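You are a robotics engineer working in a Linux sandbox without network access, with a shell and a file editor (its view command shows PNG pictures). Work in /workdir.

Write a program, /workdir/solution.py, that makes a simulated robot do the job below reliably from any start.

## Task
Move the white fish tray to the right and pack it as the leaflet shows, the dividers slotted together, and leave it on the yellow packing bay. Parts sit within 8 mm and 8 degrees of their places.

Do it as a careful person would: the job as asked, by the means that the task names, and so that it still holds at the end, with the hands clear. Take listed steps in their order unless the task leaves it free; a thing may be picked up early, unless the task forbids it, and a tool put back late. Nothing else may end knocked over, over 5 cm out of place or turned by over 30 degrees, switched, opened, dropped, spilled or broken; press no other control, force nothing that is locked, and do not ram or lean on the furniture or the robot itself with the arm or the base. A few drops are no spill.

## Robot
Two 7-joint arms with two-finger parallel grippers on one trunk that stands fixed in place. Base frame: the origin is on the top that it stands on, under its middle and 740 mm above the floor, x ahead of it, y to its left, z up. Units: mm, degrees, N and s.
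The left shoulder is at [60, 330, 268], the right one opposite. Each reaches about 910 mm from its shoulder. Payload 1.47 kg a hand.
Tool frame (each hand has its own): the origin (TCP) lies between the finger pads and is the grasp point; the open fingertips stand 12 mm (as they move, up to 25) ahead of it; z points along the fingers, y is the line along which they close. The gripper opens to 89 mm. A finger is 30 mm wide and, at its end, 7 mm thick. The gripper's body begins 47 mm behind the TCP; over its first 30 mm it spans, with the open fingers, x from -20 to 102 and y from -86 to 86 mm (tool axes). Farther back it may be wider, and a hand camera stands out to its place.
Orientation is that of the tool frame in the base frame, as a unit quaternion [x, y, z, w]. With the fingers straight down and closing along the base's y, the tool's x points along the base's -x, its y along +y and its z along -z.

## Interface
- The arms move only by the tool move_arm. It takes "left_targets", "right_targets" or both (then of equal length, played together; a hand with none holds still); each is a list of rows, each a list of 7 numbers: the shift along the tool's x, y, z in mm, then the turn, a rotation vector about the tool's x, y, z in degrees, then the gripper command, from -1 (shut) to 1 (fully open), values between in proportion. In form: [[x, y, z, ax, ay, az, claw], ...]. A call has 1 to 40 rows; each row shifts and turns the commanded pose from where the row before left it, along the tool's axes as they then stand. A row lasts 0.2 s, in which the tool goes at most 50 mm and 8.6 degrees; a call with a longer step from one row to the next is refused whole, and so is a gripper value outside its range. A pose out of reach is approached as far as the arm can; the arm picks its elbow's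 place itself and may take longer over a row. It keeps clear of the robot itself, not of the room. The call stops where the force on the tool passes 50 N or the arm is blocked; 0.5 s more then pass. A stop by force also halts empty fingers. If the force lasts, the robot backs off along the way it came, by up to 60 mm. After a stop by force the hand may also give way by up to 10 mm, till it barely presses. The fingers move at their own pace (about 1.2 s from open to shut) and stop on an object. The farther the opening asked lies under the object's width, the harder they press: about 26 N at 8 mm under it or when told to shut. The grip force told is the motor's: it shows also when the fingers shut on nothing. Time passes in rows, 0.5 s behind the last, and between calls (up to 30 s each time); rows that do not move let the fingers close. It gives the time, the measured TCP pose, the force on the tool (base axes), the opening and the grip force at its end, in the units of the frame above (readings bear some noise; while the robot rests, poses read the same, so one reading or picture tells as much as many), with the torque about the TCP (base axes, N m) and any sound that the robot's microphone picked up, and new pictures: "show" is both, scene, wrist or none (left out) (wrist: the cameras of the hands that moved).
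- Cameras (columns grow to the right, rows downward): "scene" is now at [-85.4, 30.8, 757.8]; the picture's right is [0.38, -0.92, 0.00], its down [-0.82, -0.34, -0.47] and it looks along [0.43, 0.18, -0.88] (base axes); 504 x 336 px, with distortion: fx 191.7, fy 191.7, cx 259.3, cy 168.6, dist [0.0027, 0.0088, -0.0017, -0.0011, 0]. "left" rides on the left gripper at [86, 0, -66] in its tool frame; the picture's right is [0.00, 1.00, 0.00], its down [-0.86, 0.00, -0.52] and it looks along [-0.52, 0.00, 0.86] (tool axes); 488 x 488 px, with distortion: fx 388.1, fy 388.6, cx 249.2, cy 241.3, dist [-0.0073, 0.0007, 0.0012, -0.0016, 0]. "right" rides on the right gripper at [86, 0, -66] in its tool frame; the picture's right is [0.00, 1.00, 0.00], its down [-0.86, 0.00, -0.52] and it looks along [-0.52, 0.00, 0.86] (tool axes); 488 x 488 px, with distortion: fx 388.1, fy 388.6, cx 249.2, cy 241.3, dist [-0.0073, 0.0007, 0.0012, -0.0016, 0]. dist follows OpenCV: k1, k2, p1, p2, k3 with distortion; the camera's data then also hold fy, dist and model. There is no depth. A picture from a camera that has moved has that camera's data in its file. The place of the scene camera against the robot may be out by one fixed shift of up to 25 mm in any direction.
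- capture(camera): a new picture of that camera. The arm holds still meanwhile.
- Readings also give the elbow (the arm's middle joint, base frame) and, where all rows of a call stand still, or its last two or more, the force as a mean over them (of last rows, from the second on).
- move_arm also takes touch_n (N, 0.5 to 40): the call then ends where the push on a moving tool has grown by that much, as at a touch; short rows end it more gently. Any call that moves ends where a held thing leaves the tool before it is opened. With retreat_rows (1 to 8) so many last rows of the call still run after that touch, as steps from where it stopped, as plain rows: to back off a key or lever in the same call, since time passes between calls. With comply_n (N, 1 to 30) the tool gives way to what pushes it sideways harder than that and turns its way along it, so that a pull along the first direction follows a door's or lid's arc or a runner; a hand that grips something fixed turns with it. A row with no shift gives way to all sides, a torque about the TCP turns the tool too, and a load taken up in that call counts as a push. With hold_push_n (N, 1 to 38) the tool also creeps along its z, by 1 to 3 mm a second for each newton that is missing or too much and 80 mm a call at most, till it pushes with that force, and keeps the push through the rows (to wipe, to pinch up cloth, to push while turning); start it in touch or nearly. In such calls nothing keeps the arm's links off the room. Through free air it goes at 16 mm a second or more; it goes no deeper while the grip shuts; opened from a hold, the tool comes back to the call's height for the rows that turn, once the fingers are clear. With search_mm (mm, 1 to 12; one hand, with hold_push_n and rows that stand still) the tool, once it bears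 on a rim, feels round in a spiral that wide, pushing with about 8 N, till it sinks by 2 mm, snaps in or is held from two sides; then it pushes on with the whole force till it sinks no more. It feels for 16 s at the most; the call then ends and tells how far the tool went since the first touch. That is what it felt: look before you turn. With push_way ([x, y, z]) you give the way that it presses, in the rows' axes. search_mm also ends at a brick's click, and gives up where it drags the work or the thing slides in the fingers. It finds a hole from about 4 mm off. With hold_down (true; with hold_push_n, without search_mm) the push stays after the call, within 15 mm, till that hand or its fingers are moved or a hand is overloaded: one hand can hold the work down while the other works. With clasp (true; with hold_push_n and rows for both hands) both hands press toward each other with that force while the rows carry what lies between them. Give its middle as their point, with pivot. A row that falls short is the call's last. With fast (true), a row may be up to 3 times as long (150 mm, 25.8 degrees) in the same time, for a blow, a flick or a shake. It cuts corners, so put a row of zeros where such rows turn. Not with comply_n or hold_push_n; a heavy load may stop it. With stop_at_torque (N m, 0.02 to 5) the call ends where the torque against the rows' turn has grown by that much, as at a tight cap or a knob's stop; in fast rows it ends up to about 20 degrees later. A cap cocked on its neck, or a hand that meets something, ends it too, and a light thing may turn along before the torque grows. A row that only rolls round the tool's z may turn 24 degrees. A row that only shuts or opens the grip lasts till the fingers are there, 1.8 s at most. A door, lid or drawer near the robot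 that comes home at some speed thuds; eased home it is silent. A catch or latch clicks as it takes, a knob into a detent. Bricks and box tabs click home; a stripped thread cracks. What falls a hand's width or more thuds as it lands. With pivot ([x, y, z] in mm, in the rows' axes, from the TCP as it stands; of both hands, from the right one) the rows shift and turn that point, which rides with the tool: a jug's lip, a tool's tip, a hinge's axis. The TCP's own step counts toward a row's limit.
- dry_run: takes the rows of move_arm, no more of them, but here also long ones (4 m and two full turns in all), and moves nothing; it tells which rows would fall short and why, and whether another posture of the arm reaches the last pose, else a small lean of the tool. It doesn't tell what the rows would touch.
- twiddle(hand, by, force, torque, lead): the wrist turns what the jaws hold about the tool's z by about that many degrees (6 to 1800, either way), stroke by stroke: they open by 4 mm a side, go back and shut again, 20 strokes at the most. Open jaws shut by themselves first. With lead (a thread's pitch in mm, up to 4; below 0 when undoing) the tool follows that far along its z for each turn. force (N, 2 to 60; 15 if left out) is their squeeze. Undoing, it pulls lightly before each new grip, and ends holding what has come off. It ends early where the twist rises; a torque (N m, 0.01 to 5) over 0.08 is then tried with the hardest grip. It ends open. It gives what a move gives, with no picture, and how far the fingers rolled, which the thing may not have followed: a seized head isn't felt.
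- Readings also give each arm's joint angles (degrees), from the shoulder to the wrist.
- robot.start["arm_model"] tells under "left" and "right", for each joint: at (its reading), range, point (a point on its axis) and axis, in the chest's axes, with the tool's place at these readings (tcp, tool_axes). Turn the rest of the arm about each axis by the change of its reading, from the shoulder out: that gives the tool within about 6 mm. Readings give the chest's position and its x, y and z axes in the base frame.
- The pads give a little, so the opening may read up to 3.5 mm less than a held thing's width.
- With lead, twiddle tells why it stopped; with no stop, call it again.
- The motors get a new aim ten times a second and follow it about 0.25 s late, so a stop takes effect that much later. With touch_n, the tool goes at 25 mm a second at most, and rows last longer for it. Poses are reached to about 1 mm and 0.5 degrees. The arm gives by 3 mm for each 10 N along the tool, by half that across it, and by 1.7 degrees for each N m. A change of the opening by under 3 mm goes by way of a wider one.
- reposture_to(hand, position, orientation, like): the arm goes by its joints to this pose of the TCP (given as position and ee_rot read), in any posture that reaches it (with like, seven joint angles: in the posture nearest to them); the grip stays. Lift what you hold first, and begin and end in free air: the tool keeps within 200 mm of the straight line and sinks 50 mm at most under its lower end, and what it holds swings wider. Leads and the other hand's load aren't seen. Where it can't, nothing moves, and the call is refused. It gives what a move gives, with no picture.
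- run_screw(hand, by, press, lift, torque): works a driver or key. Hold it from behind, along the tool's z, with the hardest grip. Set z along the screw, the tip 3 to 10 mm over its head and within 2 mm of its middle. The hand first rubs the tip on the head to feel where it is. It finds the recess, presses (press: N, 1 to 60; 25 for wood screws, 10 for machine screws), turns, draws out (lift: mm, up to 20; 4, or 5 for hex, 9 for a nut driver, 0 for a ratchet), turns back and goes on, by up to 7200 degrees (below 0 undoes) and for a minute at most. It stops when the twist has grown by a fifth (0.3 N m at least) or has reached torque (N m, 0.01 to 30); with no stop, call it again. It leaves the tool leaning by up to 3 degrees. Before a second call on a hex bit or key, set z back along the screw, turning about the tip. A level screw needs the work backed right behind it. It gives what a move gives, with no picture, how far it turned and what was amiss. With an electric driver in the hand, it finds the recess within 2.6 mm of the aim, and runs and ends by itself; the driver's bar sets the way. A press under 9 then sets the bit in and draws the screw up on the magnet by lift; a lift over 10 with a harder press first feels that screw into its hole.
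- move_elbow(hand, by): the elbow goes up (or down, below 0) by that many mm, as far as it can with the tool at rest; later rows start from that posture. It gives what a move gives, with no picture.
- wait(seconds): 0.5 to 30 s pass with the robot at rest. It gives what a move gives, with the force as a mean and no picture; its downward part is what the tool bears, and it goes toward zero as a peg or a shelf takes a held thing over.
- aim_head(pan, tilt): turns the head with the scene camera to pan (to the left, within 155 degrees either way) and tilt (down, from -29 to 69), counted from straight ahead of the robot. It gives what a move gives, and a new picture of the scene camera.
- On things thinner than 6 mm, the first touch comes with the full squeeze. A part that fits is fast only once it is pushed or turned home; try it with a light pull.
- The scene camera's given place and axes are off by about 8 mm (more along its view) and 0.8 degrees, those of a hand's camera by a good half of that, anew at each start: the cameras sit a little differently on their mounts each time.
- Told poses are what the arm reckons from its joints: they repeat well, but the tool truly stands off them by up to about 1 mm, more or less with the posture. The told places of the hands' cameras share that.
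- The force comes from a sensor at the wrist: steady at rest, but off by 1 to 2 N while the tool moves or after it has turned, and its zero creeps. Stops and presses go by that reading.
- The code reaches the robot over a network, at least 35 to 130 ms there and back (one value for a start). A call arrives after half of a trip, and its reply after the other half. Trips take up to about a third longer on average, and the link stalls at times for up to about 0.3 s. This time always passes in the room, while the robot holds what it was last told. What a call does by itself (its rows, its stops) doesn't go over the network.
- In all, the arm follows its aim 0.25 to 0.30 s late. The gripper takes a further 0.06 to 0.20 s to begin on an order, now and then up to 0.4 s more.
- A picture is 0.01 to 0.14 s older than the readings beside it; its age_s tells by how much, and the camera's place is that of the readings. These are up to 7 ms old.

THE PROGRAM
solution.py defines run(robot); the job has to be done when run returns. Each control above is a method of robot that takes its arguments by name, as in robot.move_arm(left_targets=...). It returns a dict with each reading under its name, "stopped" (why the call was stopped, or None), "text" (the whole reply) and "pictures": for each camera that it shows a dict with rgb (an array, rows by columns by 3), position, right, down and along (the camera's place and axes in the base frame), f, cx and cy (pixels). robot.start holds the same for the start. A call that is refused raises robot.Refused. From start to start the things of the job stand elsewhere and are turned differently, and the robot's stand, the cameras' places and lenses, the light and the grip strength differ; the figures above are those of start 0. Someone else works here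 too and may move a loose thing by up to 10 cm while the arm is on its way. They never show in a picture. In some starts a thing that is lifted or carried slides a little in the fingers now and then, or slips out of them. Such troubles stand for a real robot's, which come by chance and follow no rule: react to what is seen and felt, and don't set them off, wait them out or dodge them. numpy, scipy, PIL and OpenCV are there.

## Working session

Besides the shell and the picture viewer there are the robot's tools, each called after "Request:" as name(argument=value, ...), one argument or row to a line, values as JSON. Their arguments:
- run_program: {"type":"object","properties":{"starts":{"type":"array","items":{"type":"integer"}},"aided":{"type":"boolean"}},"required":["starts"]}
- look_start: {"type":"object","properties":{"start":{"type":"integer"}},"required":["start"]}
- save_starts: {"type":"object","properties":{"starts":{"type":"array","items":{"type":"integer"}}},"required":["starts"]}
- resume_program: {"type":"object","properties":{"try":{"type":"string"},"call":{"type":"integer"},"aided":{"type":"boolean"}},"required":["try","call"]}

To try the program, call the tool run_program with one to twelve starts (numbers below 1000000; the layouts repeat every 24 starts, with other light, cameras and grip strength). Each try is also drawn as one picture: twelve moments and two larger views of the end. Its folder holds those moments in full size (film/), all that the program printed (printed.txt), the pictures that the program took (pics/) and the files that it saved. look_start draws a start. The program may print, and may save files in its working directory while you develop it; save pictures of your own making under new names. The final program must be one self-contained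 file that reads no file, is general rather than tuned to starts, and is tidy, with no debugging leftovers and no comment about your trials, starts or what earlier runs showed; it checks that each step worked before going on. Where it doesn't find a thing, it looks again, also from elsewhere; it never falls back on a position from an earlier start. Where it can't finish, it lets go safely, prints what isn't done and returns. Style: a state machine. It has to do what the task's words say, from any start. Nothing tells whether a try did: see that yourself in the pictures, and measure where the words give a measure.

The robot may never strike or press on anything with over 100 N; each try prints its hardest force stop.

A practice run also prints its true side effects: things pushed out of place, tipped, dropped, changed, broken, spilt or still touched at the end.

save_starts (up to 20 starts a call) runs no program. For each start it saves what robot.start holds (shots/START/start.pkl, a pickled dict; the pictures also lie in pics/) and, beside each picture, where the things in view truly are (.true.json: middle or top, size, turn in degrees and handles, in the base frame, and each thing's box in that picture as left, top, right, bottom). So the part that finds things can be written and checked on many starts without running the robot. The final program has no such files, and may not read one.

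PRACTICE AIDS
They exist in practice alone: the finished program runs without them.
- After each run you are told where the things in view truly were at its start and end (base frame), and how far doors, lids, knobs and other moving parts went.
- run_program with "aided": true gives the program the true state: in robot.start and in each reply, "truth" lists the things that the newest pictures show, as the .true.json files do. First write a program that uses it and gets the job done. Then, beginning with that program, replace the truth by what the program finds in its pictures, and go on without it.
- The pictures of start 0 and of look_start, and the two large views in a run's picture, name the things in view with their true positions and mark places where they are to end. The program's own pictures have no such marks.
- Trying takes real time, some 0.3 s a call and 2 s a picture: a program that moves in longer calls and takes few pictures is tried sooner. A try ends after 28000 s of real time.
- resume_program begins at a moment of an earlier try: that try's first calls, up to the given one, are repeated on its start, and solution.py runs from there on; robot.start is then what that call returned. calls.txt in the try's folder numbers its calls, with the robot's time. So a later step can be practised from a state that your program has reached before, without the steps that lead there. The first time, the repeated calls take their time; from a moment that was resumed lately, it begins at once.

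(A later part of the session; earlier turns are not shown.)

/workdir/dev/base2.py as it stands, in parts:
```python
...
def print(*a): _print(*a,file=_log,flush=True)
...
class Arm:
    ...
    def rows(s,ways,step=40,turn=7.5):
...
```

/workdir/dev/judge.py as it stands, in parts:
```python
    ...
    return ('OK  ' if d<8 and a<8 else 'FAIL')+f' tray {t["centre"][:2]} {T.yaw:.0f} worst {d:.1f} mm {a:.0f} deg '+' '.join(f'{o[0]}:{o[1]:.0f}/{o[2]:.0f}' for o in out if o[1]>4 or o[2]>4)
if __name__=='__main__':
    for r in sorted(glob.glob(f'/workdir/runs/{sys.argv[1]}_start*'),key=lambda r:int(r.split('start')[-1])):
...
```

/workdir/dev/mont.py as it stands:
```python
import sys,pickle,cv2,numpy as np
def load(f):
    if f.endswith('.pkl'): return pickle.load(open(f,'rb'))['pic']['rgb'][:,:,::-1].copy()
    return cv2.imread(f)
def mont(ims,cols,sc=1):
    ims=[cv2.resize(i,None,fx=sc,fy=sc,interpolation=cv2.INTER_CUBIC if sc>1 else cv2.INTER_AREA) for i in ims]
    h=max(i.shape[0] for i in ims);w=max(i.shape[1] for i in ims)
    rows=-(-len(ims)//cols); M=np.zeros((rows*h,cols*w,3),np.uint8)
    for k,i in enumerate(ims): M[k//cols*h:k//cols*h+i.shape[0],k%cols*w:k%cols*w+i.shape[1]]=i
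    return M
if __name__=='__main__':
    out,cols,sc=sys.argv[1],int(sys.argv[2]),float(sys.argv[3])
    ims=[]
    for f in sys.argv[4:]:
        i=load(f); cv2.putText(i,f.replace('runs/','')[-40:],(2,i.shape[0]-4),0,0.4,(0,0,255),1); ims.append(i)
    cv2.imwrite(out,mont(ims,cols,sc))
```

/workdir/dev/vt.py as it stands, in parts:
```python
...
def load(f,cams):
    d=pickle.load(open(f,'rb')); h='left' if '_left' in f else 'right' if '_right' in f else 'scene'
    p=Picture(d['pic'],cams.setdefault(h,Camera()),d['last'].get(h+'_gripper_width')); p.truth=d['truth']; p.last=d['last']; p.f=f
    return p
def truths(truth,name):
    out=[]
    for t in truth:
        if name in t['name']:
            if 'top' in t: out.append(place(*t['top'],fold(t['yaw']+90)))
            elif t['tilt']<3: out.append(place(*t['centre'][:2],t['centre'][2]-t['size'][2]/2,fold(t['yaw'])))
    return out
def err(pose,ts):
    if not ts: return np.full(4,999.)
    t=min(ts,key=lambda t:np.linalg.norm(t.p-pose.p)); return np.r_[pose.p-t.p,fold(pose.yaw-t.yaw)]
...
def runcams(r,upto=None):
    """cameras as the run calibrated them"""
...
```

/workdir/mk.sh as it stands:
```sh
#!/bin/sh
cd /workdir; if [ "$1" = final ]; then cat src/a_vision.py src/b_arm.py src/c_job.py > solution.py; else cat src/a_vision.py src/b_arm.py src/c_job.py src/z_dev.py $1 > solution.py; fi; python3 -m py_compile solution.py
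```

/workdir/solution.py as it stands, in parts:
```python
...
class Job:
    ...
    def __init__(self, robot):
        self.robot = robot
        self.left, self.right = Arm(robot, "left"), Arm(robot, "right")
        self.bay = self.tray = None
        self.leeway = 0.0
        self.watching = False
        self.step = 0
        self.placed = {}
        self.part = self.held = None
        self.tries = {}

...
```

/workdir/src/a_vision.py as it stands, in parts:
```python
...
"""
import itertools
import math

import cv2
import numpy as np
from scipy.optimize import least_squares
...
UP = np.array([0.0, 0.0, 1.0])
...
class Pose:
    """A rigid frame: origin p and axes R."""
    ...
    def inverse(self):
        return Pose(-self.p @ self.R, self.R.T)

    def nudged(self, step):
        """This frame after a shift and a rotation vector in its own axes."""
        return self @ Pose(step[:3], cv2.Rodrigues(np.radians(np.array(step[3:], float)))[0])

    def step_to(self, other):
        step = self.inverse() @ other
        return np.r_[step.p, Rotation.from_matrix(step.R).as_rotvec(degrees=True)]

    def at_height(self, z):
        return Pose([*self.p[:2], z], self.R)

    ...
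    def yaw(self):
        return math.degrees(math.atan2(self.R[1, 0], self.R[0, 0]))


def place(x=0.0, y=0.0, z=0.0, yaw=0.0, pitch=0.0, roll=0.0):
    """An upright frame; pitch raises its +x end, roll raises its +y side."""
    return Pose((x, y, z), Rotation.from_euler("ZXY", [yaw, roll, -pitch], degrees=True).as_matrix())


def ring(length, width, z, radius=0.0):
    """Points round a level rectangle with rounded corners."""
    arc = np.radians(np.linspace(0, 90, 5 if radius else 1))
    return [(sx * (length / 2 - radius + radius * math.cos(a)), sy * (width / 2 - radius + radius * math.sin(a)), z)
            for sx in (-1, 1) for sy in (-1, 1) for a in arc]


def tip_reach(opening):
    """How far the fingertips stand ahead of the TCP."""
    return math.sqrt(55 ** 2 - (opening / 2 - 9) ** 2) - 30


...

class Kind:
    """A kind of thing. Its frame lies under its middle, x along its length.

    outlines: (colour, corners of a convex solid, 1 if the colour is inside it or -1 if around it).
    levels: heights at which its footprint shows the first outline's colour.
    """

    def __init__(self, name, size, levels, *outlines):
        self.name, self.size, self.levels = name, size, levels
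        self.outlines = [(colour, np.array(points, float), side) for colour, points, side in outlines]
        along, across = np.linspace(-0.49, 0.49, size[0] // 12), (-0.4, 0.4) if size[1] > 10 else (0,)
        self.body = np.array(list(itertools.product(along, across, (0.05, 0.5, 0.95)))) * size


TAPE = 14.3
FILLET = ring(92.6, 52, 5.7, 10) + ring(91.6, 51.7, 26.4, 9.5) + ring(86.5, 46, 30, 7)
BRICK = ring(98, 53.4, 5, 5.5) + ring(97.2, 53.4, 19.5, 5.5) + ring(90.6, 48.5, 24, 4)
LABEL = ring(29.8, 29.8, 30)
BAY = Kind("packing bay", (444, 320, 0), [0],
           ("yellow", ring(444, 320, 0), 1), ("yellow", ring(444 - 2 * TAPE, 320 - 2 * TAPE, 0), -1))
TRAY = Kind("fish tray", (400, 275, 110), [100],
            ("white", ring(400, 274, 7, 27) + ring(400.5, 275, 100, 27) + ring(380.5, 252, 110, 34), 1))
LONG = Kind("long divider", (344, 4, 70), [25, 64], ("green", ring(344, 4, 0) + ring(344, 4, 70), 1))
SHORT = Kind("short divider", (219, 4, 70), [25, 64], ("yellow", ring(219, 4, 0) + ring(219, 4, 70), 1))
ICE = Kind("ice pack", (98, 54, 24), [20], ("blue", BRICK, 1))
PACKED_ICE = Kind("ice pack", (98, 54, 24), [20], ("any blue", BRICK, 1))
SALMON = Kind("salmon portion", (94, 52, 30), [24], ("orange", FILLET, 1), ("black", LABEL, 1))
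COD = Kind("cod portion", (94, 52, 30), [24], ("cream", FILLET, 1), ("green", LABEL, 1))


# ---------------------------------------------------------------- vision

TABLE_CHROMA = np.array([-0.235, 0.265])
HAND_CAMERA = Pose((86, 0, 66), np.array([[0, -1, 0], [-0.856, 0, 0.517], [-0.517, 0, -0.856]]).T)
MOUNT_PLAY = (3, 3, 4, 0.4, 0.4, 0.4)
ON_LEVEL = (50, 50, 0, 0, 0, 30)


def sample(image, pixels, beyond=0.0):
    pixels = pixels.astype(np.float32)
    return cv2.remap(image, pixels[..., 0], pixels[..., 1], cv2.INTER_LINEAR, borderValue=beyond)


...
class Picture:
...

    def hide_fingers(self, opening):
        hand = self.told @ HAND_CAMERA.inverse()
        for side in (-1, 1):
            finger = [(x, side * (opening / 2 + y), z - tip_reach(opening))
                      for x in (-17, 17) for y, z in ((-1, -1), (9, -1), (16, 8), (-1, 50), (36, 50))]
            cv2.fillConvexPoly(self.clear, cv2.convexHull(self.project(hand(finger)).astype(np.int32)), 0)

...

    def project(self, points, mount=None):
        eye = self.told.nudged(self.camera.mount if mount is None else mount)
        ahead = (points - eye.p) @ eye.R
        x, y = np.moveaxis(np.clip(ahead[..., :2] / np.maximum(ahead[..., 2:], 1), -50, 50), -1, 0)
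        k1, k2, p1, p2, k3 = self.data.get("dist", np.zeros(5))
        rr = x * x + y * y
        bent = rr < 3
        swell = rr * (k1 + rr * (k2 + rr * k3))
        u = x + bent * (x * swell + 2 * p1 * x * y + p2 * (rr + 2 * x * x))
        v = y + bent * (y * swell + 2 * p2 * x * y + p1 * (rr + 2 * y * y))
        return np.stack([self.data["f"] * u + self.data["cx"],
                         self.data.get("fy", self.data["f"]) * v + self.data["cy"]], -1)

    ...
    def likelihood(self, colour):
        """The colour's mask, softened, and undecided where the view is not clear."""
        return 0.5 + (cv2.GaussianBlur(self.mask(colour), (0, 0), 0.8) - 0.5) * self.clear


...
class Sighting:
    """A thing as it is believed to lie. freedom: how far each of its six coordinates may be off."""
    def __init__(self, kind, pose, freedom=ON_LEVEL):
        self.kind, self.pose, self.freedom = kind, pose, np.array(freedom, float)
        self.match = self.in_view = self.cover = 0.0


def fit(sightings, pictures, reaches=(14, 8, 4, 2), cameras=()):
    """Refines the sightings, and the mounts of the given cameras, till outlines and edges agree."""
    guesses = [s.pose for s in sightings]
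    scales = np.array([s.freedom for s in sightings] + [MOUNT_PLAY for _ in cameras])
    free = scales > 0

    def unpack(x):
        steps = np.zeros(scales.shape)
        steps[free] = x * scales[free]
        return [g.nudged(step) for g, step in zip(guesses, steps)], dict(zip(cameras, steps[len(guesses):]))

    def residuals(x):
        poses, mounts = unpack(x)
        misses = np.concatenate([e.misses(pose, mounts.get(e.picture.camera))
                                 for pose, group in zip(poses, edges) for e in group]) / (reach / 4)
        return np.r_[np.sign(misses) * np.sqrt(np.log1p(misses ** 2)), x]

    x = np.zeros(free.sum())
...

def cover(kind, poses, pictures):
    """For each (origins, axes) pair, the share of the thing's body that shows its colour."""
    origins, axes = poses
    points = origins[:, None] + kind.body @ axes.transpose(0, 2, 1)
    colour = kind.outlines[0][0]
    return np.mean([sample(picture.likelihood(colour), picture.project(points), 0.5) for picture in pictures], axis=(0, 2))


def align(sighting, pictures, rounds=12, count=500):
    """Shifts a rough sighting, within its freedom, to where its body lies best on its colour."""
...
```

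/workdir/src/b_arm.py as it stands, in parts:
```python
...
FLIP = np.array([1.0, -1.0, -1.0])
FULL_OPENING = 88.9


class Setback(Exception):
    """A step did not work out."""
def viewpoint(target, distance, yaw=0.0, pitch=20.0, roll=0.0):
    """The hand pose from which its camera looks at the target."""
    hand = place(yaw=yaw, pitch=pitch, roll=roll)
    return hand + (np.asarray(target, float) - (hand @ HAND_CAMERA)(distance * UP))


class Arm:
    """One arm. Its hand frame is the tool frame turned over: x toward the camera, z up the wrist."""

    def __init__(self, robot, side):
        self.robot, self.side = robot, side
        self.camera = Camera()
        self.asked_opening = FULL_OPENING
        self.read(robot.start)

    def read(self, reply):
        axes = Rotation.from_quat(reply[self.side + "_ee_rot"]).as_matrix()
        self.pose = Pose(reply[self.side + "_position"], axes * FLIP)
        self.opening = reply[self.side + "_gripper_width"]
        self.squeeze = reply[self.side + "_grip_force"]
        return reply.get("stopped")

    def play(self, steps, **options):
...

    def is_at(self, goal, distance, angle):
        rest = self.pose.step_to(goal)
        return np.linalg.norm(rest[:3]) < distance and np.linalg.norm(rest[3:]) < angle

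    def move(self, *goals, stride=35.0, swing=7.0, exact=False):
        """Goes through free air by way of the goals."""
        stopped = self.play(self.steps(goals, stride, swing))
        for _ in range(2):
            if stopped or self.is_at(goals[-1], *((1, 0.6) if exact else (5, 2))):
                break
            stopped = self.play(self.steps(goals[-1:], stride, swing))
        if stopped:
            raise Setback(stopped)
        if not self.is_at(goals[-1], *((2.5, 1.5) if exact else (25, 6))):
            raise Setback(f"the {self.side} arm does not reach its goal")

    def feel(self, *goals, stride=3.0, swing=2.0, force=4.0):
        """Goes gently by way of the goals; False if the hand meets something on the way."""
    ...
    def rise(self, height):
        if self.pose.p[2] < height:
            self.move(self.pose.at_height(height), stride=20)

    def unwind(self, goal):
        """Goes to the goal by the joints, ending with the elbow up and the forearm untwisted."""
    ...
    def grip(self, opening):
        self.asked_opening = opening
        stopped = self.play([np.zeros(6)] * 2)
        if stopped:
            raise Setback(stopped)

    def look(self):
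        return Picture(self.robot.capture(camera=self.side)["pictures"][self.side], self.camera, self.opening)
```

```bash
cd /workdir && cp -r src src_v1 && python3 - <<'E'
p='src/a_vision.py'; s=open(p).read()
def rep(a,b):
    global s
    assert s.count(a)==1,(s.count(a),a); s=s.replace(a,b)
rep('''import itertools
import math
''','''import itertools
import math
from collections import Counter
from contextlib import suppress
''')
rep('''def tip_reach(opening):''','''def lattice(corners):
    """Points spread through the box that holds the corners."""
    middle, size = (corners.min(axis=0) + corners.max(axis=0)) / 2, np.ptp(corners, axis=0)
    shares = (np.linspace(-0.49, 0.49, max(5, int(size[0] / 12))),
              (-0.38, 0.38) if size[1] > 10 else (0,), (-0.45, 0, 0.45) if size[2] > 10 else (0,))
    return middle + np.array(list(itertools.product(*shares))) * size


def facing(pose):
    """Of a thing's two equal poses, end for end, the one that points away from the robot."""
    return pose if abs(pose.yaw) <= 90 else pose @ place(yaw=180)


def agree(a, b, distance, angle):
    step = a.step_to(b)
    return np.linalg.norm(step[:3]) < distance and np.linalg.norm(step[3:]) < angle


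def tip_reach(opening):''')
rep('''        return math.degrees(math.atan2(self.R[1, 0], self.R[0, 0]))
''','''        return math.degrees(math.atan2(self.R[1, 0], self.R[0, 0]))

    @property
    def tilt(self):
        return math.degrees(math.acos(np.clip(self.R[2, 2], -1, 1)))
''')
a=s.index('class Kind:'); b=s.index('# ---------------------------------------------------------------- vision')
s=s[:a]+'''class Kind:
    """A kind of thing. Its frame lies under its middle, x along its length.

    outlines: (colour, corners of a convex solid, 1 if the colour is inside it or -1 if around it).
    levels: heights at which its footprint shows the first outline's colour.
    bare: points that lack that colour, and so tell its top from its bottom.
    cue: a colour of it that stands out from the tray.
    """

    def __init__(self, name, size, levels, *outlines, bare=(), cue=None):
        self.name, self.size, self.levels = name, size, levels
        self.outlines = [(colour, np.array(points, float), side) for colour, points, side in outlines]
        self.colour = outlines[0][0]
        self.bare, self.cue = np.array(list(bare), float), cue or self.colour
        self.middle = place(z=size[2] / 2)


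TAPE = 14.3
FILLET = ring(92.6, 52, 5.7, 10) + ring(91.6, 51.7, 26.4, 9.5) + ring(86.5, 46, 30, 7)
BRICK = ring(98, 53.4, 5, 5.5) + ring(97.2, 53.4, 19.5, 5.5) + ring(90.6, 48.5, 24, 4)
LABEL = ring(29.8, 29.8, 30)
UNDERSIDE = list(itertools.product((-36, -26, 26, 36), (-15, 0, 15), [0]))
LETTERING = list(itertools.product(range(-30, 31, 3), range(-12, 13, 3), [24]))
BAY = Kind("packing bay", (444, 320, 0), [0],
           ("yellow", ring(444, 320, 0), 1), ("yellow", ring(444 - 2 * TAPE, 320 - 2 * TAPE, 0), -1))
TRAY = Kind("fish tray", (400, 275, 110), [100],
            ("white", ring(400, 274, 7, 27) + ring(400.5, 275, 100, 27) + ring(380.5, 252, 110, 34), 1))
LONG = Kind("long divider", (344, 4, 70), [25, 64], ("green", ring(344, 4, 0) + ring(344, 4, 70), 1),
            bare=itertools.product((-58.4, 58.4), [0], range(40, 68, 4)))
SHORT = Kind("short divider", (219, 4, 70), [25, 64], ("yellow", ring(219, 4, 0) + ring(219, 4, 70), 1),
             bare=itertools.product([0], [0], range(4, 32, 4)))
ICE = Kind("ice pack", (98, 54, 24), [20], ("blue", BRICK, 1), bare=LETTERING)
PACKED_ICE = Kind("ice pack", (98, 54, 24), [20], ("any blue", BRICK, 1), bare=LETTERING)
SALMON = Kind("salmon portion", (94, 52, 30), [24], ("orange", FILLET, 1), ("black", LABEL, 1), bare=UNDERSIDE)
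COD = Kind("cod portion", (94, 52, 30), [24], ("cream", FILLET, 1), ("green", LABEL, 1), bare=UNDERSIDE, cue="green")
DIVIDERS = (LONG, SHORT)


'''+s[b:]
rep('''ON_LEVEL = (50, 50, 0, 0, 0, 30)
''','''ON_LEVEL = (50, 50, 0, 0, 0, 30)
CELL = 4.0
''')
a=s.index('    def hide_fingers'); b=s.index('    def project(')
s=s[:a]+'''    def shade(self, points):
        """An image that is 1 where the convex solid with these corners shows."""
        hull = cv2.convexHull(np.round(self.project(points)).astype(np.int32))
        return cv2.fillConvexPoly(np.zeros_like(self.clear), hull, 1)

    def hide(self, points):
        self.clear *= 1 - self.shade(points)

    def hide_all_but(self, points):
        self.clear *= self.shade(points)

    def hide_thing(self, seen):
        length, width, height = seen.kind.size
        self.hide(seen.pose(ring(length + 10, width + 8, -3) + ring(length + 10, width + 8, height + 3)))

    def hide_fingers(self, opening):
        hand = self.told @ HAND_CAMERA.inverse()
        for side in (-1, 1):
            self.hide(hand([(x, side * (opening / 2 + y), z - tip_reach(opening))
                            for x in (-17, 17) for y, z in ((-1, -1), (9, -1), (16, 8), (-1, 50), (36, 50))]))

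    def hide_tape(self, bay):
        """Keeps the bay's tape from passing for a yellow divider."""
        corners = np.array(ring(BAY.size[0] - TAPE, BAY.size[1] - TAPE, 0))
        for strip in ([0, 1], [1, 3], [3, 2], [2, 0]):
            self.hide(bay(np.vstack(corners[strip, None] + ring(TAPE + 6, TAPE + 6, 0))))

'''+s[b:]
rep('''        self.match = self.in_view = self.cover = 0.0
''','''        self.match = self.in_view = self.cover = 0.0

    @property
    def turns(self):
        """The quarter turns about its length from its top to its uppermost face."""
        return round(math.atan2(-self.pose.R[2, 1], self.pose.R[2, 2]) / (math.pi / 2)) % 4

    @property
    def width(self):
        return self.kind.size[1 + self.turns % 2]

    @property
    def depth(self):
        return self.kind.size[2 - self.turns % 2]

    @property
    def face(self):
        """The frame on the middle of its uppermost face."""
        return facing(self.pose @ self.kind.middle @ place(roll=90 * self.turns) @ place(z=self.depth / 2))
''')
a=s.index('def cover(kind')
s=s[:a]+'''def align(sighting, pictures, spread, rounds=12, count=500):
    """Moves a rough sighting, by about the spread, to where its body lies best on its colours."""
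    bodies = [(lattice(corners), picture, picture.likelihood(colour))
              for colour, corners, _ in sighting.kind.outlines for picture in pictures]
    chance = np.random.default_rng(0)
    guess, best = sighting.pose, np.zeros((1, 6))
    for share in np.geomspace(1, 0.02, rounds):
        steps = np.vstack([best, chance.choice(best, count) + share * chance.normal(size=(count, 6)) * spread])
        origins = guess(steps[:, None, :3])
        axes = guess.R @ Rotation.from_rotvec(steps[:, 3:], degrees=True).as_matrix()
        covers = np.mean([sample(image, picture.project(origins + body @ axes.swapaxes(1, 2)), 0.5).mean(axis=1)
                          for body, picture, image in bodies], axis=0)
        best = steps[np.argsort(-covers)[:count // 25]]
    sighting.pose, sighting.cover = guess.nudged(best[0]), covers.max()
    return sighting


def ground(area, height=0.0, border=0.0):
    """A level grid of points over area = (x from, x to, y from, y to)."""
    xs, ys = (np.arange(low - border, high + border, CELL) for low, high in (area[:2], area[2:]))
    return np.stack(np.meshgrid(xs, ys, [height], indexing="ij"), -1)[:, :, 0]


def footprint(kind, yaw):
    """A kernel that answers 1 to the kind's footprint, standing clear, in a view from above."""
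    length, width = kind.size[0], max(kind.size[1], 1.5 * CELL)
    half = math.ceil((math.hypot(length, width) / 2 + 25) / CELL)
    grid = np.mgrid[-half:half + 1, -half:half + 1].T.swapaxes(0, 1) * CELL @ place(yaw=yaw).R[:2, :2]
    outside = np.max(abs(grid) - [length / 2, width / 2], axis=2)
    body, margin = outside < 0, (outside > 7) & (outside < 19)
    if kind is BAY:
        body, margin = body & (outside > -TAPE), margin | (abs(outside + TAPE + 13) < 6)
    return (body / body.sum() - margin / margin.sum()).astype(np.float32)


def search(kind, picture, area, yaws, count=1):
    """The likeliest rough poses of things of a kind that stand on the table within the area."""
    points = ground(area, border=kind.size[0] / 2 + 40)
    mask = picture.mask(kind.colour) * picture.clear
    above = np.min([sample(mask, picture.project(points + level * UP)) for level in kind.levels], axis=0)
    answers = np.array([cv2.filter2D(above, -1, footprint(kind, yaw), borderType=cv2.BORDER_CONSTANT) for yaw in yaws])
    best = answers.max(axis=0) * np.all((points[..., :2] >= area[::2]) & (points[..., :2] <= area[1::2]), axis=2)
    poses = []
    while len(poses) < count and best.max() > 0.12:
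        i, j = np.unravel_index(best.argmax(), best.shape)
        poses.append(place(*points[i, j], yaws[answers[:, i, j].argmax()]))
        near = abs(poses[-1].inverse()(points)[..., :2]) < 0.7 * np.array(kind.size[:2]) + 15
        best[near.all(axis=2)] = 0
    return poses


def patches(colour, picture, area, height=30.0):
    """The middles of a colour's patches within the area, turned along their length, the largest first."""
    points = ground(area, height)
    above = (sample(picture.mask(colour) * picture.clear, picture.project(points)) > 0.5).astype(np.uint8)
    count, labels = cv2.connectedComponents(cv2.dilate(above, np.ones((3, 3))))
    groups = sorted((points[labels * above == label] for label in range(1, count)), key=len, reverse=True)
    poses = []
    for group in groups:
        if len(group) >= 15:
            middle, (length, width), yaw = cv2.minAreaRect(group[:, :2].astype(np.float32))
            poses.append(place(*middle, height, yaw + 90 * (width > length)))
    return poses


def find_standing(kind, picture, area, count=1, least=0.5):
    """Sightings of things of a kind that stand upright on the table or in the rack."""
    found = []
    for pose in search(kind, picture, area, np.arange(-90, 90, 2 if kind in DIVIDERS else 6), count):
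        if kind in DIVIDERS:
            seen = align(Sighting(kind, pose + 4 * UP, (1, 3, 0, 0, 0, 1)), [picture], (30, 3, 0, 0, 0, 1))
            if seen.cover > 0.75:
                found.append(fit([seen], [picture], (6, 4, 2)))
        else:
            found.append(fit([Sighting(kind, pose)], [picture]))
    return [seen for seen in found if seen.match > least and seen.in_view > 0.6]


def find_lying(kind, pictures, area):
    """The best sighting of a thing of a kind, whichever way up it lies, or None."""
    def merit(seen):
        bare = np.mean([sample(p.likelihood(kind.colour), p.project(seen.pose(kind.bare))[None]) for p in pictures])
        return seen.match + seen.cover - bare + 0.03 * seen.pose.R[2, 2]

    roughs = patches(kind.colour, pictures[0], area)[:4]
    if kind.cue != kind.colour:
        roughs += [rough @ place(yaw=yaw) for rough in patches(kind.cue, pictures[0], area)[:2] for yaw in (0, 90)]
    found = []
    for rough, roll in itertools.product(roughs, range(0, 360, 60 if kind in DIVIDERS else 90)):
        seen = Sighting(kind, rough @ place(roll=roll) @ kind.middle.inverse(), (3, 3, 3, 3, 2, 2))
        if align(seen, pictures, (20, 15, 15, 15, 5, 6)).cover > 0.6:
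            found.append(fit([seen], pictures, (8, 4, 2)))
    return max((seen for seen in found if seen.match > 0.4 and seen.in_view > 0.4), key=merit, default=None)
'''
open(p,'w').write(s)

p='src/b_arm.py'; s=open(p).read()
rep('''FULL_OPENING = 88.9
''','''FULL_OPENING = 88.9
SHOULDER = (60.0, 330.0)
CLEAR_HEIGHT = 200.0
''')
rep('''x toward the camera, z up the wrist."""''','''x toward the camera, z up the wrist.

    held: the pose, in the hand frame, of the part that it holds.
    """''')
rep('''        self.read(robot.start)''','''        self.held = None
        self.read(robot.start)''')
rep('''        self.squeeze = reply[self.side + "_grip_force"]
''','')
rep('''    def is_at(self, goal, distance, angle):
        rest = self.pose.step_to(goal)
        return np.linalg.norm(rest[:3]) < distance and np.linalg.norm(rest[3:]) < angle

''','')
s=s.replace("self.is_at(goals[-1],","agree(self.pose, goals[-1],")
rep('''    def look(self):''','''    def take(self, part):
        self.grip(max(part.width - 7, 0))
        if not -3 < self.opening - part.width < 4:
            raise Setback(f"the fingers missed the {part.kind.name}")
        held = self.pose.inverse() @ part.pose
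        self.held = held + (0, -held(part.kind.middle.p)[1], 0)

    def still_holds(self):
        if self.opening < self.asked_opening + 2:
            self.held = None
        return self.held is not None

    def carry(self, *poses, exact=False):
        """Moves the held part by way of the poses."""
        self.move(*(pose @ self.held.inverse() for pose in poses), stride=22, swing=6, exact=exact)

    def let_go(self, room):
        """Opens a crack first, so that a thin part settles between the fingers instead of toppling."""
        self.held, width = None, self.opening
        if room > 7:
            self.grip(width + 3.5)
        self.grip(width + room)
        self.move(self.pose @ place(z=30), stride=8)
        self.rise(CLEAR_HEIGHT)

    def drag(self, part, *shifts):
        """Presses the fingertips on the part and slides it by each shift in turn, counted from where it lies."""
        spot = place(*part.face.p, part.face.yaw) + tip_reach(0) * UP
        self.asked_opening = 0
        self.move(spot.at_height(CLEAR_HEIGHT))
        if self.feel(spot + -15 * UP, stride=5):
            raise Setback(f"the {part.kind.name} is not under the fingers")
        stopped = self.play([np.zeros(6)] * 3 + self.steps([self.pose + s for s in shifts], 4, 2), hold_push_n=5)
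        if stopped:
            raise Setback(stopped)
        self.rise(CLEAR_HEIGHT)

    def look(self):''')
open(p,'w').write(s)
E
cat > src/c_job.py <<'E'


# ---------------------------------------------------------------- the job

FLOOR, RIM, WALL = 21.0, 110.0, 24.0
MOUTH = ring(342, 218, RIM, 20)
TRAY_GRIP = place(0, -125, 88)
SLOT, COLUMN, ROW = 58.4, 116.7, 56.5
LEAFLET = [
    (LONG, place(0, 0, FLOOR)),
    (SHORT, place(SLOT, 0, FLOOR, 90)), (SHORT, place(-SLOT, 0, FLOOR, 90)),
    (ICE, place(0, -ROW, FLOOR)), (ICE, place(0, ROW, FLOOR)),
    (SALMON, place(COLUMN, -ROW, FLOOR)), (SALMON, place(-COLUMN, ROW, FLOOR)),
    (COD, place(COLUMN, ROW, FLOOR)), (COD, place(-COLUMN, -ROW, FLOOR)),
]
IN_TRAY = {ICE: PACKED_ICE}
FOOT_RADIUS = 81.5
TABLE_EDGE = 620.0
KNUCKLE_HEIGHT = 72.0
PARKED = place(330, -420, 330)
# Places to the left of the bay's middle: the dividers, the packs, a free lane beside the rack, a spare place.
RACK, STOCK, LANE, SPARE = 190.0, 390.0, 115.0, -340.0


def around(point, reach):
    return point[0] - reach, min(point[0] + reach, TABLE_EDGE), point[1] - reach, point[1] + reach


def grasp(part, along=0.0, pitch=0.0):
    """The hand's pose for gripping a part across its uppermost face."""
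    face = part.face if part.face.tilt > 6 else place(*part.face.p, part.face.yaw)
    depth = 20 if part.width < 10 else 15
    return face @ place(along, 0, 7 - depth, pitch=pitch) @ place(z=tip_reach(part.width) - 7)


def hand_gap(kind):
    """How far from a part's middle each hand grips when both hold it."""
    return min(35.0, kind.size[0] / 4)


class Job:
    """The state machine: each state is a method that returns the next one."""

    def __init__(self, robot):
        self.robot = robot
        self.left, self.right = Arm(robot, "left"), Arm(robot, "right")
        self.bay = self.tray = None
        self.leeway = 0.0
        self.step = 0
        self.placed = {}
        self.part = self.first_hold = None
        self.tries = Counter()

    def run(self):
        state = self.prepare
        while state:
            try:
                state = state()
            except (Setback, self.robot.Refused) as trouble:
                print(f"{state.__name__}: {trouble}")
                state = self.recover if self.may_try("recover", 25) else self.finish

    def may_try(self, what, limit):
        self.tries[what] += 1
        return self.tries[what] <= limit

    @property
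    def kind(self):
        return LEAFLET[self.step][0]

    @property
    def seat(self):
        return LEAFLET[self.step][1]

    @property
    def berth(self):
        """Where the tray belongs: as near the bay's middle as the left arm's foot allows, less any leeway."""
        overlap = SHOULDER[0] + FOOT_RADIUS + TRAY.size[0] / 2 - self.bay.p[0]
        return self.bay + (max(overlap, 0), -self.leeway, 0)

    @property
    def missing(self):
        """The kinds of the parts that were fetched but are not in their places, the latest first."""
        steps = [step for step in range(len(LEAFLET)) if self.tries[step] and step not in self.placed]
        return list(dict.fromkeys(LEAFLET[step][0] for step in reversed(steps)))

    # ---- states of the job

    def prepare(self):
        self.left.rise(400)
        self.right.rise(330)
        self.left.unwind(place(400, 560, 380, pitch=10))
        self.right.unwind(PARKED)
        return self.find_bay

    def find_bay(self):
        """Finds the bay, and from several views of its tape how the left camera sits."""
        for y in (250, 400, 100):
            self.left.move(viewpoint((340, y, 0), 520))
            pictures = [self.left.look()]
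            rough = search(BAY, pictures[0], around((340, y), 200), np.arange(-20, 21, 2))
            if not rough:
                continue
            middle, corner = rough[0].p, rough[0]((190, 110, 0))
            for view in (viewpoint(middle, 400, 85, 0), viewpoint(corner, 290, 60, 10),
                         viewpoint(corner, 290, -40, 10), viewpoint(middle, 400, -85, 0)):
                self.left.move(view)
                pictures.append(self.left.look())
            bay = fit([Sighting(BAY, rough[0])], pictures, (20, 12, 6, 3, 2), [self.left.camera])
            if bay.match > 0.3:
                self.bay = bay.pose
                for seen in find_standing(LONG, pictures[0], around(self.bay.p, 260)):
                    self.make_room(seen, seen.pose.p)
                return self.inspect
        raise Setback("the packing bay is not to be seen")

    def inspect(self):
        """Looks at the tray and what is in it, and picks the next thing to do."""
        top_view = self.locate_tray()
        if not agree(self.tray, self.berth, 5, 2) and self.may_try("tray", 12):
            return self.move_tray
        side_view = self.watch()
        fit([Sighting(TRAY, self.tray, np.zeros(6))], [side_view], cameras=[self.right.camera])
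        self.check_seats(top_view, side_view)
        if len(self.placed) == len(LEAFLET):
            return self.finish
        self.step = min(set(range(len(LEAFLET))) - set(self.placed))
        if not self.may_try(self.step, 12):
            return self.finish
        for seen in self.placed.values():
            top_view.hide_thing(seen)
        if any(patches(IN_TRAY.get(kind, kind).cue, top_view, around(self.tray.p, 220)) for kind in self.missing):
            return self.search_tray
        return self.find_part

    def move_tray(self):
        """Slides the tray along the table by its wall, pinched lightly since the foam is brittle."""
        arm = self.right
        arm.asked_opening = 50
        self.left.move(viewpoint(self.tray.p + (0, 30, 0), 540, 60, 15))
        for _ in range(4):
            aimed = self.tray @ TRAY_GRIP
            arm.move(aimed.at_height(CLEAR_HEIGHT), aimed.at_height(RIM + 35), exact=True)
            self.track_tray(self.left.look())
            if agree(aimed, self.tray @ TRAY_GRIP, 4, 2):
                break
        if not arm.feel(self.tray @ TRAY_GRIP):
            raise Setback("the fingers met the tray's rim")
        self.track_tray(self.left.look())
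        if not agree(arm.pose, self.tray @ TRAY_GRIP, 6, 3):
            raise Setback("the tray has moved")
        arm.grip(WALL + 6)
        arm.grip(WALL - 2)
        short = self.berth + (8, -15, 0)
        squared = short + (0, 0.8 * (self.tray.p[1] - short.p[1]), 0)
        arm.move(squared @ TRAY_GRIP, stride=10, swing=2)
        self.left.move(viewpoint(self.berth.p, 540, 60, 15))
        arm.move(short @ TRAY_GRIP, stride=12, swing=2)
        for _ in range(3):
            slid = arm.pose @ TRAY_GRIP.inverse()
            self.tray = place(*slid.p[:2], 0, slid.yaw)
            self.track_tray(self.left.look())
            if agree(self.tray, self.berth, 1.2, 0.5):
                break
            arm.feel(self.berth @ self.tray.inverse() @ arm.pose, swing=0.5)
        arm.grip(50)
        arm.rise(CLEAR_HEIGHT)
        self.take_watch()
        return self.inspect

    def find_part(self):
        """Looks over the table for the part that the leaflet shows next."""
        kind = self.kind
        if self.tries[self.step] % 4 == 0:
            return self.search_table
        first = (0, RACK) if kind in DIVIDERS else (0, STOCK)
        for number, (ahead, left) in enumerate([first, (60, STOCK - 100), (-60, STOCK + 80), (0, SPARE)]):
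            target = self.beside_bay(left) + (ahead, 0, 0)
            picture = self.survey(kind, viewpoint(target, 480, pitch=26), unwind=not number)
            found = [s for s in find_standing(kind, picture, around(target, 300), 4) if not self.in_tray(s)]
            found = [s for s in found if s.match * s.in_view > 0.65 * max(t.match * t.in_view for t in found)]
            if found:
                handy = self.tray((2 * self.seat.p[0] * (kind not in DIVIDERS), 0, 0))
                self.part = min(found, key=lambda s: np.linalg.norm(s.pose.p - handy))
                return self.inspect if self.make_room(self.part, self.part.pose.p) else self.approach
        return self.search_table

    def approach(self):
        """Hovers over the part and looks at it again from close by."""
        arm, thin = self.left, self.kind in DIVIDERS
        arm.asked_opening = self.part.width + 14
        for _ in range(4):
            aimed, hand = self.part.pose, self.part_grasp()
            arm.move(hand.at_height(CLEAR_HEIGHT + 40), hand + (100 if thin else 70) * UP)
            self.part = fit([Sighting(self.kind, aimed, (0, 5, 0, 0, 0, 2) if thin else ON_LEVEL)], [arm.look()])
            if self.part.match < 0.5:
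                break
            if agree(aimed, self.part.pose, 6, 4):
                return self.pick
        raise Setback(f"the {self.kind.name} is not where it was")

    def pick(self):
        """Grips the part and lifts it. Beside a flat one, the fingertips feel for what it lies on."""
        arm, part, hand = self.left, self.part, self.part_grasp()
        arm.asked_opening = part.width + 14
        above = hand @ place(z=35)
        arm.move(above.at_height(min(arm.pose.p[2], above.p[2] + 150)), above, stride=20, exact=True)
        if not arm.feel(hand):
            depth = tip_reach(arm.opening) - part.face.inverse()(arm.pose.p)[2]
            if depth < min(part.depth - 5, 8):
                arm.move(above)
                arm.rise(CLEAR_HEIGHT)
                return self.inspect if self.may_try(("blocked", self.step), 1) else self.jostle
            arm.move(arm.pose @ place(z=tip_reach(part.width) - tip_reach(arm.opening) - 1))
        if not part.turns:
            part.pose = facing(part.pose)
        arm.take(part)
        self.first_hold = arm.held
        arm.move(arm.pose @ place(z=25), stride=8)
        level = place(*part.face.p[:2], RIM + 20 + part.depth, part.face.yaw)
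        arm.carry(level @ part.face.inverse() @ part.pose)
        if not arm.still_holds():
            raise Setback(f"the {part.kind.name} slipped out")
        return self.deliver()

    def slot_in(self):
        """Lowers a divider past the rim askew, where its ends have room, then squares it and seats it."""
        arm = self.left
        askew = place(yaw=10 if self.kind is LONG else -15)
        arm.carry(self.tray @ place(z=RIM + 15, yaw=20))
        side_view = self.watch()
        self.track_tray(side_view)
        self.check_hold(side_view, (8, 4, 2))
        seat = self.tray @ self.seat
        arm.carry(seat.at_height(RIM + 20) @ askew, seat.at_height(RIM + 6) @ askew, exact=True)
        way = [seat.at_height(RIM - 9) @ askew, seat.at_height(RIM - 9)]
        if not arm.feel(*(pose @ arm.held.inverse() for pose in way), stride=1.5, swing=1):
            raise Setback(f"the {self.kind.name} met the rim")
        arm.carry(way[-1], exact=True)
        arm.feel(seat.at_height(FLOOR - 4) @ arm.held.inverse(), stride=2, force=5)
        if (arm.pose @ arm.held).p[2] > FLOOR + 11:
            raise Setback(f"the {self.kind.name} does not go home")
        arm.let_go(18)
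        if self.kind is SHORT:
            self.leeway = 0.0
        return self.inspect

    def lay_in(self):
        """Lowers a pack as far into its cell as the knuckles allow, leaning away from the wall."""
        arm = self.left
        lean = place(roll=math.copysign(4, self.seat.p[1]))
        arm.carry((self.tray @ self.seat).at_height(RIM + 20) @ lean)
        self.track_tray(self.watch())
        self.check_hold(arm.look(), (30, 16, 8, 4))
        seat = self.tray @ self.seat @ lean
        arm.carry(seat.at_height(RIM + 20), seat.at_height(RIM + 8), exact=True)
        lowest = (seat @ arm.held.inverse()).at_height(KNUCKLE_HEIGHT + 3 * (self.seat.p[0] < 0))
        if not arm.feel(lowest):
            if arm.pose.p[2] > lowest.p[2] + 8:
                raise Setback(f"the {self.kind.name} does not go into its cell")
            arm.move(arm.pose + 3 * UP)
        self.track_tray(self.watch())
        if not agree(seat, self.tray @ self.seat @ lean, 4, 3):
            raise Setback("the tray has moved")
        arm.let_go(5)
        self.leeway = 0.0
        return self.inspect

    # ---- states for parts that have fallen or lie badly

    def search_tray(self):
        """Finds what lies out of place in the tray, and how to get at it."""
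        pictures = self.look_around(TRAY, self.tray.p)
        for picture in pictures:
            picture.hide_all_but(self.tray(TRAY.outlines[0][1]))
            for seen in self.placed.values():
                picture.hide_thing(seen)
        for kind in self.missing:
            self.part = part = find_lying(IN_TRAY.get(kind, kind), pictures, around(self.tray.p, 220))
            if not part:
                continue
            part.kind = kind
            if part.face.p[2] > FLOOR + (55 if kind in DIVIDERS else 45):
                return self.pick
            if kind in DIVIDERS and self.placed:
                self.part = self.placed[max(self.placed)]
                return self.pick
            goal = self.tray.p if kind in DIVIDERS else self.tray(self.seat.p)
            shift = (goal - part.face.p) * (1, 1, 0)
            if kind in DIVIDERS and np.linalg.norm(shift) < 14:
                return self.pick
            self.left.drag(part, shift)
            return self.inspect
        return self.find_part

    def search_table(self):
        """Finds the next part however it lies, and drags a fallen divider to where the hand has room."""
        for left in (RACK, STOCK, SPARE) if self.kind in DIVIDERS else (STOCK, RACK, SPARE):
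            target = self.beside_bay(left)
            pictures = self.look_around(self.kind, target)
            for picture in pictures:
                picture.hide(self.tray(MOUTH))
            self.part = part = find_lying(self.kind, pictures, around(target, 260))
            if not part:
                continue
            goal = part.face.p.copy()
            if self.kind in DIVIDERS and part.turns:
                limit = self.beside_bay(LANE if goal[1] > self.tray.p[1] else SPARE + 80)
                goal[1] = min(goal[1], limit[1])
            if self.make_room(part, goal):
                return self.inspect
            if part.face.p[1] - goal[1] > 12 and self.may_try(("drag", self.step), 5):
                self.left.drag(part, goal - part.face.p)
                return self.search_table
            return self.pick
        raise Setback(f"no {self.kind.name} is to be seen")

    def jostle(self):
        """Slides a hemmed-in part to and fro, which makes room for the fingers beside it."""
        across = place(yaw=self.part.face.yaw)((0, 16, 0))
        self.left.drag(self.part, across, -across, 0 * across)
        return self.inspect

    def hand_over(self):
        """Turns the part's top toward the right hand, which takes it the right way up."""
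        top = self.left.held.R[:, 2]
        spot, turn = self.beside_bay(SPARE + 100) + 260 * UP, place(yaw=180 * (top[1] > 0.7))
        self.right.unwind(PARKED)
        self.left.rise(spot[2])
        self.left.unwind(place(*spot) @ turn)
        self.left.move(place(*spot, roll=-45 if abs(top[1]) > 0.7 else -90) @ turn)
        pose = facing(self.left.pose @ self.left.held)
        upright = Sighting(self.part.kind, Pose())
        side = -1 if top[1] <= 0.7 else 1
        hand = pose @ grasp(upright, side * hand_gap(upright.kind))
        self.right.asked_opening = upright.width + 18
        self.right.move(hand @ place(z=120), hand @ place(z=35), exact=True)
        if not self.right.feel(hand):
            raise Setback(f"the right hand met the {upright.kind.name}")
        self.right.grip(max(upright.width - 7, 0))
        if not -3 < self.right.opening - upright.width < 4:
            raise Setback(f"the fingers missed the {upright.kind.name}")
        self.right.held = self.right.pose.inverse() @ pose
        self.right.held.p[1] = 0
        self.left.let_go(7)
        self.left.move(self.left.pose + (0, 100, 60))
        self.left.unwind(viewpoint(self.beside_bay(LANE), 520, pitch=22))
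        return self.set_aside

    def set_aside(self):
        """Puts the held part down level on a free part of the table, to be picked afresh."""
        arm = self.right if self.right.held else self.left
        if arm is self.left:
            self.right.unwind(PARKED)
        held = Sighting(self.part.kind, arm.held)
        spot = place(*self.beside_bay(SPARE - 45 * (self.tries["aside"] % 3))) + held.depth * UP
        self.tries["aside"] += 1
        hand = spot @ held.face.inverse()
        arm.move(hand + (RIM + 20) * UP, hand + 25 * UP, stride=22, exact=True)
        arm.feel(hand + -12 * UP, stride=2, force=5)
        arm.let_go(14)
        self.leeway = 0.0
        self.take_watch()
        return self.inspect

    def recover(self):
        """After a setback: goes on with what a hand still holds, else frees the hands and looks again."""
        for arm in (self.right, self.left):
            if arm.held:
                arm.grip(arm.asked_opening)
            if not arm.still_holds():
                arm.grip(arm.opening + 6)
                arm.move(arm.pose @ place(z=40), stride=10)
        for arm in (self.right, self.left):
            arm.rise(CLEAR_HEIGHT)
        if self.left.held and self.may_try(("deliver", self.step, self.tries[self.step]), 1):
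            return self.deliver()
        if self.left.held or self.right.held:
            return self.set_aside
        self.right.unwind(PARKED)
        return self.inspect if self.bay else self.find_bay

    def finish(self):
        """Sets down what is still held, takes the hands clear and tells what is not done."""
        for arm in (self.right, self.left):
            with suppress(Setback, self.robot.Refused):
                if arm.held:
                    arm.feel(arm.pose.at_height(tip_reach(arm.opening)))
                if arm.held or arm.pose.p[2] < CLEAR_HEIGHT - 10:
                    arm.let_go(8)
        self.leeway = 0.0
        if not (self.tray and agree(self.tray, self.berth, 15, 5)):
            print("Not done: the tray is not on the packing bay")
        for step, (kind, seat) in enumerate(LEAFLET):
            if step not in self.placed or not agree(self.placed[step].pose, self.tray @ seat, 8, 8):
                print(f"Not done: part {step + 1} ({kind.name}) is not in its place")
        return None

    # ---- choices

    def beside_bay(self, left):
        return np.array([self.berth.p[0], self.bay.p[1] + left, 0.0])

    def in_tray(self, seen):
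        return np.all(abs(self.tray.inverse()(seen.pose.p)[:2]) < np.array(TRAY.size[:2]) / 2)

    def make_room(self, part, spot):
        """Has the tray slid aside if the knuckles could not pass it to grip the part at that spot."""
        needed = 53 if part.width < 10 else 92
        gap = self.berth.inverse()(spot)[1] - TRAY.size[1] / 2
        if not -TRAY.size[1] / 2 < gap < needed:
            return False
        self.leeway += needed + 10 - gap
        return True

    def part_grasp(self):
        """How to grip the part, so that the hand has room where the part is to go."""
        if self.part.turns:
            return grasp(self.part, hand_gap(self.part.kind))
        if self.part.kind in DIVIDERS:
            return grasp(self.part, 28 * (self.part.kind is SHORT))
        return grasp(self.part, pitch=-15 * (self.seat.p[0] < 0))

    def deliver(self):
        """The state that deals with the part in the left hand."""
        if self.part.turns:
            return self.hand_over
        if self.part.kind is not self.kind or self.part in self.placed.values():
            return self.set_aside
        return self.slot_in if self.kind in DIVIDERS else self.lay_in

    # ---- looks

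    def survey(self, kind, view, unwind=False):
        """A picture by the left camera, fit for seeking a thing of that kind."""
        if view.p[1] < self.right.pose.p[1] + 220:
            self.right.unwind(PARKED)
        self.left.asked_opening = FULL_OPENING
        if unwind:
            self.left.unwind(view)
        else:
            self.left.move(view)
        picture = self.left.look()
        if kind is SHORT:
            picture.hide_tape(self.bay)
        return picture

    def look_around(self, kind, target):
        views = viewpoint(target, 480, pitch=26), viewpoint(target, 460, 65, 10), viewpoint(target, 460, -45, 15)
        return [self.survey(kind, view, unwind=view is views[0]) for view in views]

    def locate_tray(self):
        """Finds the tray with the left camera and returns the picture that shows it."""
        spots = [self.beside_bay(left) for left in (-220, 0, -380)]
        for spot in ([self.tray.p] if self.tray else []) + spots:
            picture = self.survey(TRAY, viewpoint(spot, 520, pitch=22))
            with suppress(Setback):
                self.track_tray(picture)
                return picture
        raise Setback("the tray is not to be seen")

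    def track_tray(self, picture):
        found = [fit([Sighting(TRAY, self.tray)], [picture])] if self.tray else []
        if not found or found[0].match < 0.6:
            found += find_standing(TRAY, picture, (150, 520, -300, 420), least=0.4)
        best = max(found, key=lambda seen: seen.match, default=None)
        if not best or best.match < 0.4 or best.in_view < 0.6:
            raise Setback("the tray is not where it was")
        self.tray = facing(best.pose)

    def take_watch(self):
        """Puts the right hand where its camera sees the tray from the side."""
        view = viewpoint(self.tray.p + 90 * UP, 480, -62, -22)
        if not agree(self.right.pose, view, 10, 3):
            self.right.asked_opening = FULL_OPENING
            self.right.move(view)

    def watch(self):
        self.take_watch()
        return self.right.look()

    def check_seats(self, top_view, side_view):
        """Notes which parts are in their places."""
        for picture in (top_view, side_view):
            picture.hide_all_but(self.tray(MOUTH))
        self.placed = {}
        for step, (kind, seat) in enumerate(LEAFLET):
            goal = Sighting(kind, self.tray @ seat)
            if kind in DIVIDERS:
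                seen = fit([Sighting(kind, goal.pose, (0, 3, 3, 0, 0, 2))], [top_view, side_view], (8, 4, 2))
                limits = (4.5, 2) if step == self.step == 0 else (8, 5)
            else:
                seen = fit([Sighting(IN_TRAY.get(kind, kind), goal.pose, (8, 8, 0, 0, 0, 8))], [top_view])
                limits = (6.5, 7) if self.tries[step] < 4 else (30, 30)
            if seen.match > 0.35 and agree(seen.pose, goal.pose, *limits):
                self.placed[step] = seen

    def check_hold(self, picture, reaches):
        """Measures how the part has slid in the left hand."""
        arm = self.left
        expected = arm.pose @ arm.held
        seen = Sighting(IN_TRAY.get(self.kind, self.kind), expected, (3, 0.5, 3, 0.3, 2, 0.3))
        fit([align(seen, [picture], (20, 0, 5, 0, 4, 0))], [picture], reaches)
        if seen.match < 0.5:
            raise Setback(f"the {self.kind.name} is not in the hand as it should be")
        arm.held = arm.held.nudged(expected.step_to(seen.pose) * (1, 0, 1, 0, 1, 0))
        if not agree(arm.held.inverse(), self.first_hold.inverse(), 14, 12):
            raise Setback(f"the {self.kind.name} has slid too far in the fingers")


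def run(robot):
    Job(robot).run()
E
cat > dev/t9.py <<'E'
from vt import *
import types
src=open('src/a_vision.py').read()+open('src/b_arm.py').read()+open('src/c_job.py').read()
import a_vision; G=vars(a_vision); exec(open('src/b_arm.py').read()+open('src/c_job.py').read(),G)
from multiprocessing import Pool
def one(r):
    cams=runcams(r); rows=[]; fs=sorted(glob.glob(r+'/snap*_inspect.pkl'))
    for a,b in zip(fs,fs[1:]):
        if '_left' not in a or '_right' not in b: continue
        p,q=load(a,cams),load(b,cams); T=truths(p.truth,'tray')[0]
        tray=fit([Sighting(TRAY,T)],[p]).pose; fit([Sighting(TRAY,tray,np.zeros(6))],[q],cameras=[cams['right']])
        j=types.SimpleNamespace(tray=tray,step=1,tries=Counter()); G['Job'].check_seats(j,p,q)
        for k,(kind,seat) in enumerate(G['LEAFLET']):
            ts=truths(p.truth+q.truth,kind.name); e=err(T@seat,ts); there=np.linalg.norm(e[:3])<8
            if there!=(k in j.placed): print('DIFF',a,k,there,e)
            if there and k in j.placed: s=j.placed[k]; st=(tray@seat).step_to(s.pose); rows.append((k,len(j.placed),s.match,np.linalg.norm(st[:3]),abs(st[1]),abs(st[2]),abs(st[5])))
        for s in j.placed.values(): p.hide_thing(s)
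        for c in ('green','yellow','any blue','orange'):
            if patches(c,p,G['around'](tray.p,220)): print('PATCH',a,c)
    return rows
if __name__=='__main__':
    R=np.array(sum(Pool(8).map(one,[r for r in sorted(glob.glob('runs/01[67]_*')) if r!='runs/016_start22']),[]))
    for k in range(9): a=R[R[:,0]==k]; print(k,len(a),'match min',a[:,2].min().round(2),'max',a[:,3:].max(0))
    a=R[R[:,1]==1]; print('alone',a[:,2].min(),a[:,3:].max(0))
E
nproc; time python3 dev/t9.py 2>&1 | tail -30
```

```text
2
0 243 match min 0.67 max [4.28 2.42 4.2  0.79]
1 218 match min 0.64 max [2.33 2.24 1.74 0.58]
2 191 match min 0.41 max [6.36 5.04 3.87 0.81]
3 145 match min 0.79 max [3.75 2.27 0.   1.48]
4 118 match min 0.81 max [3.53 2.41 0.   2.05]
5 96 match min 0.72 max [2.95 2.9  0.   1.57]
6 71 match min 0.59 max [3.42 3.42 0.   1.56]
7 48 match min 0.72 max [2.68 2.68 0.   2.9 ]
8 22 match min 0.61 max [2.27 2.25 0.   1.68]
alone 0.8074324324324325 [2.52 1.98 2.28 0.58]
real	0m57.397s
user	1m51.213s
sys	0m1.776s
```

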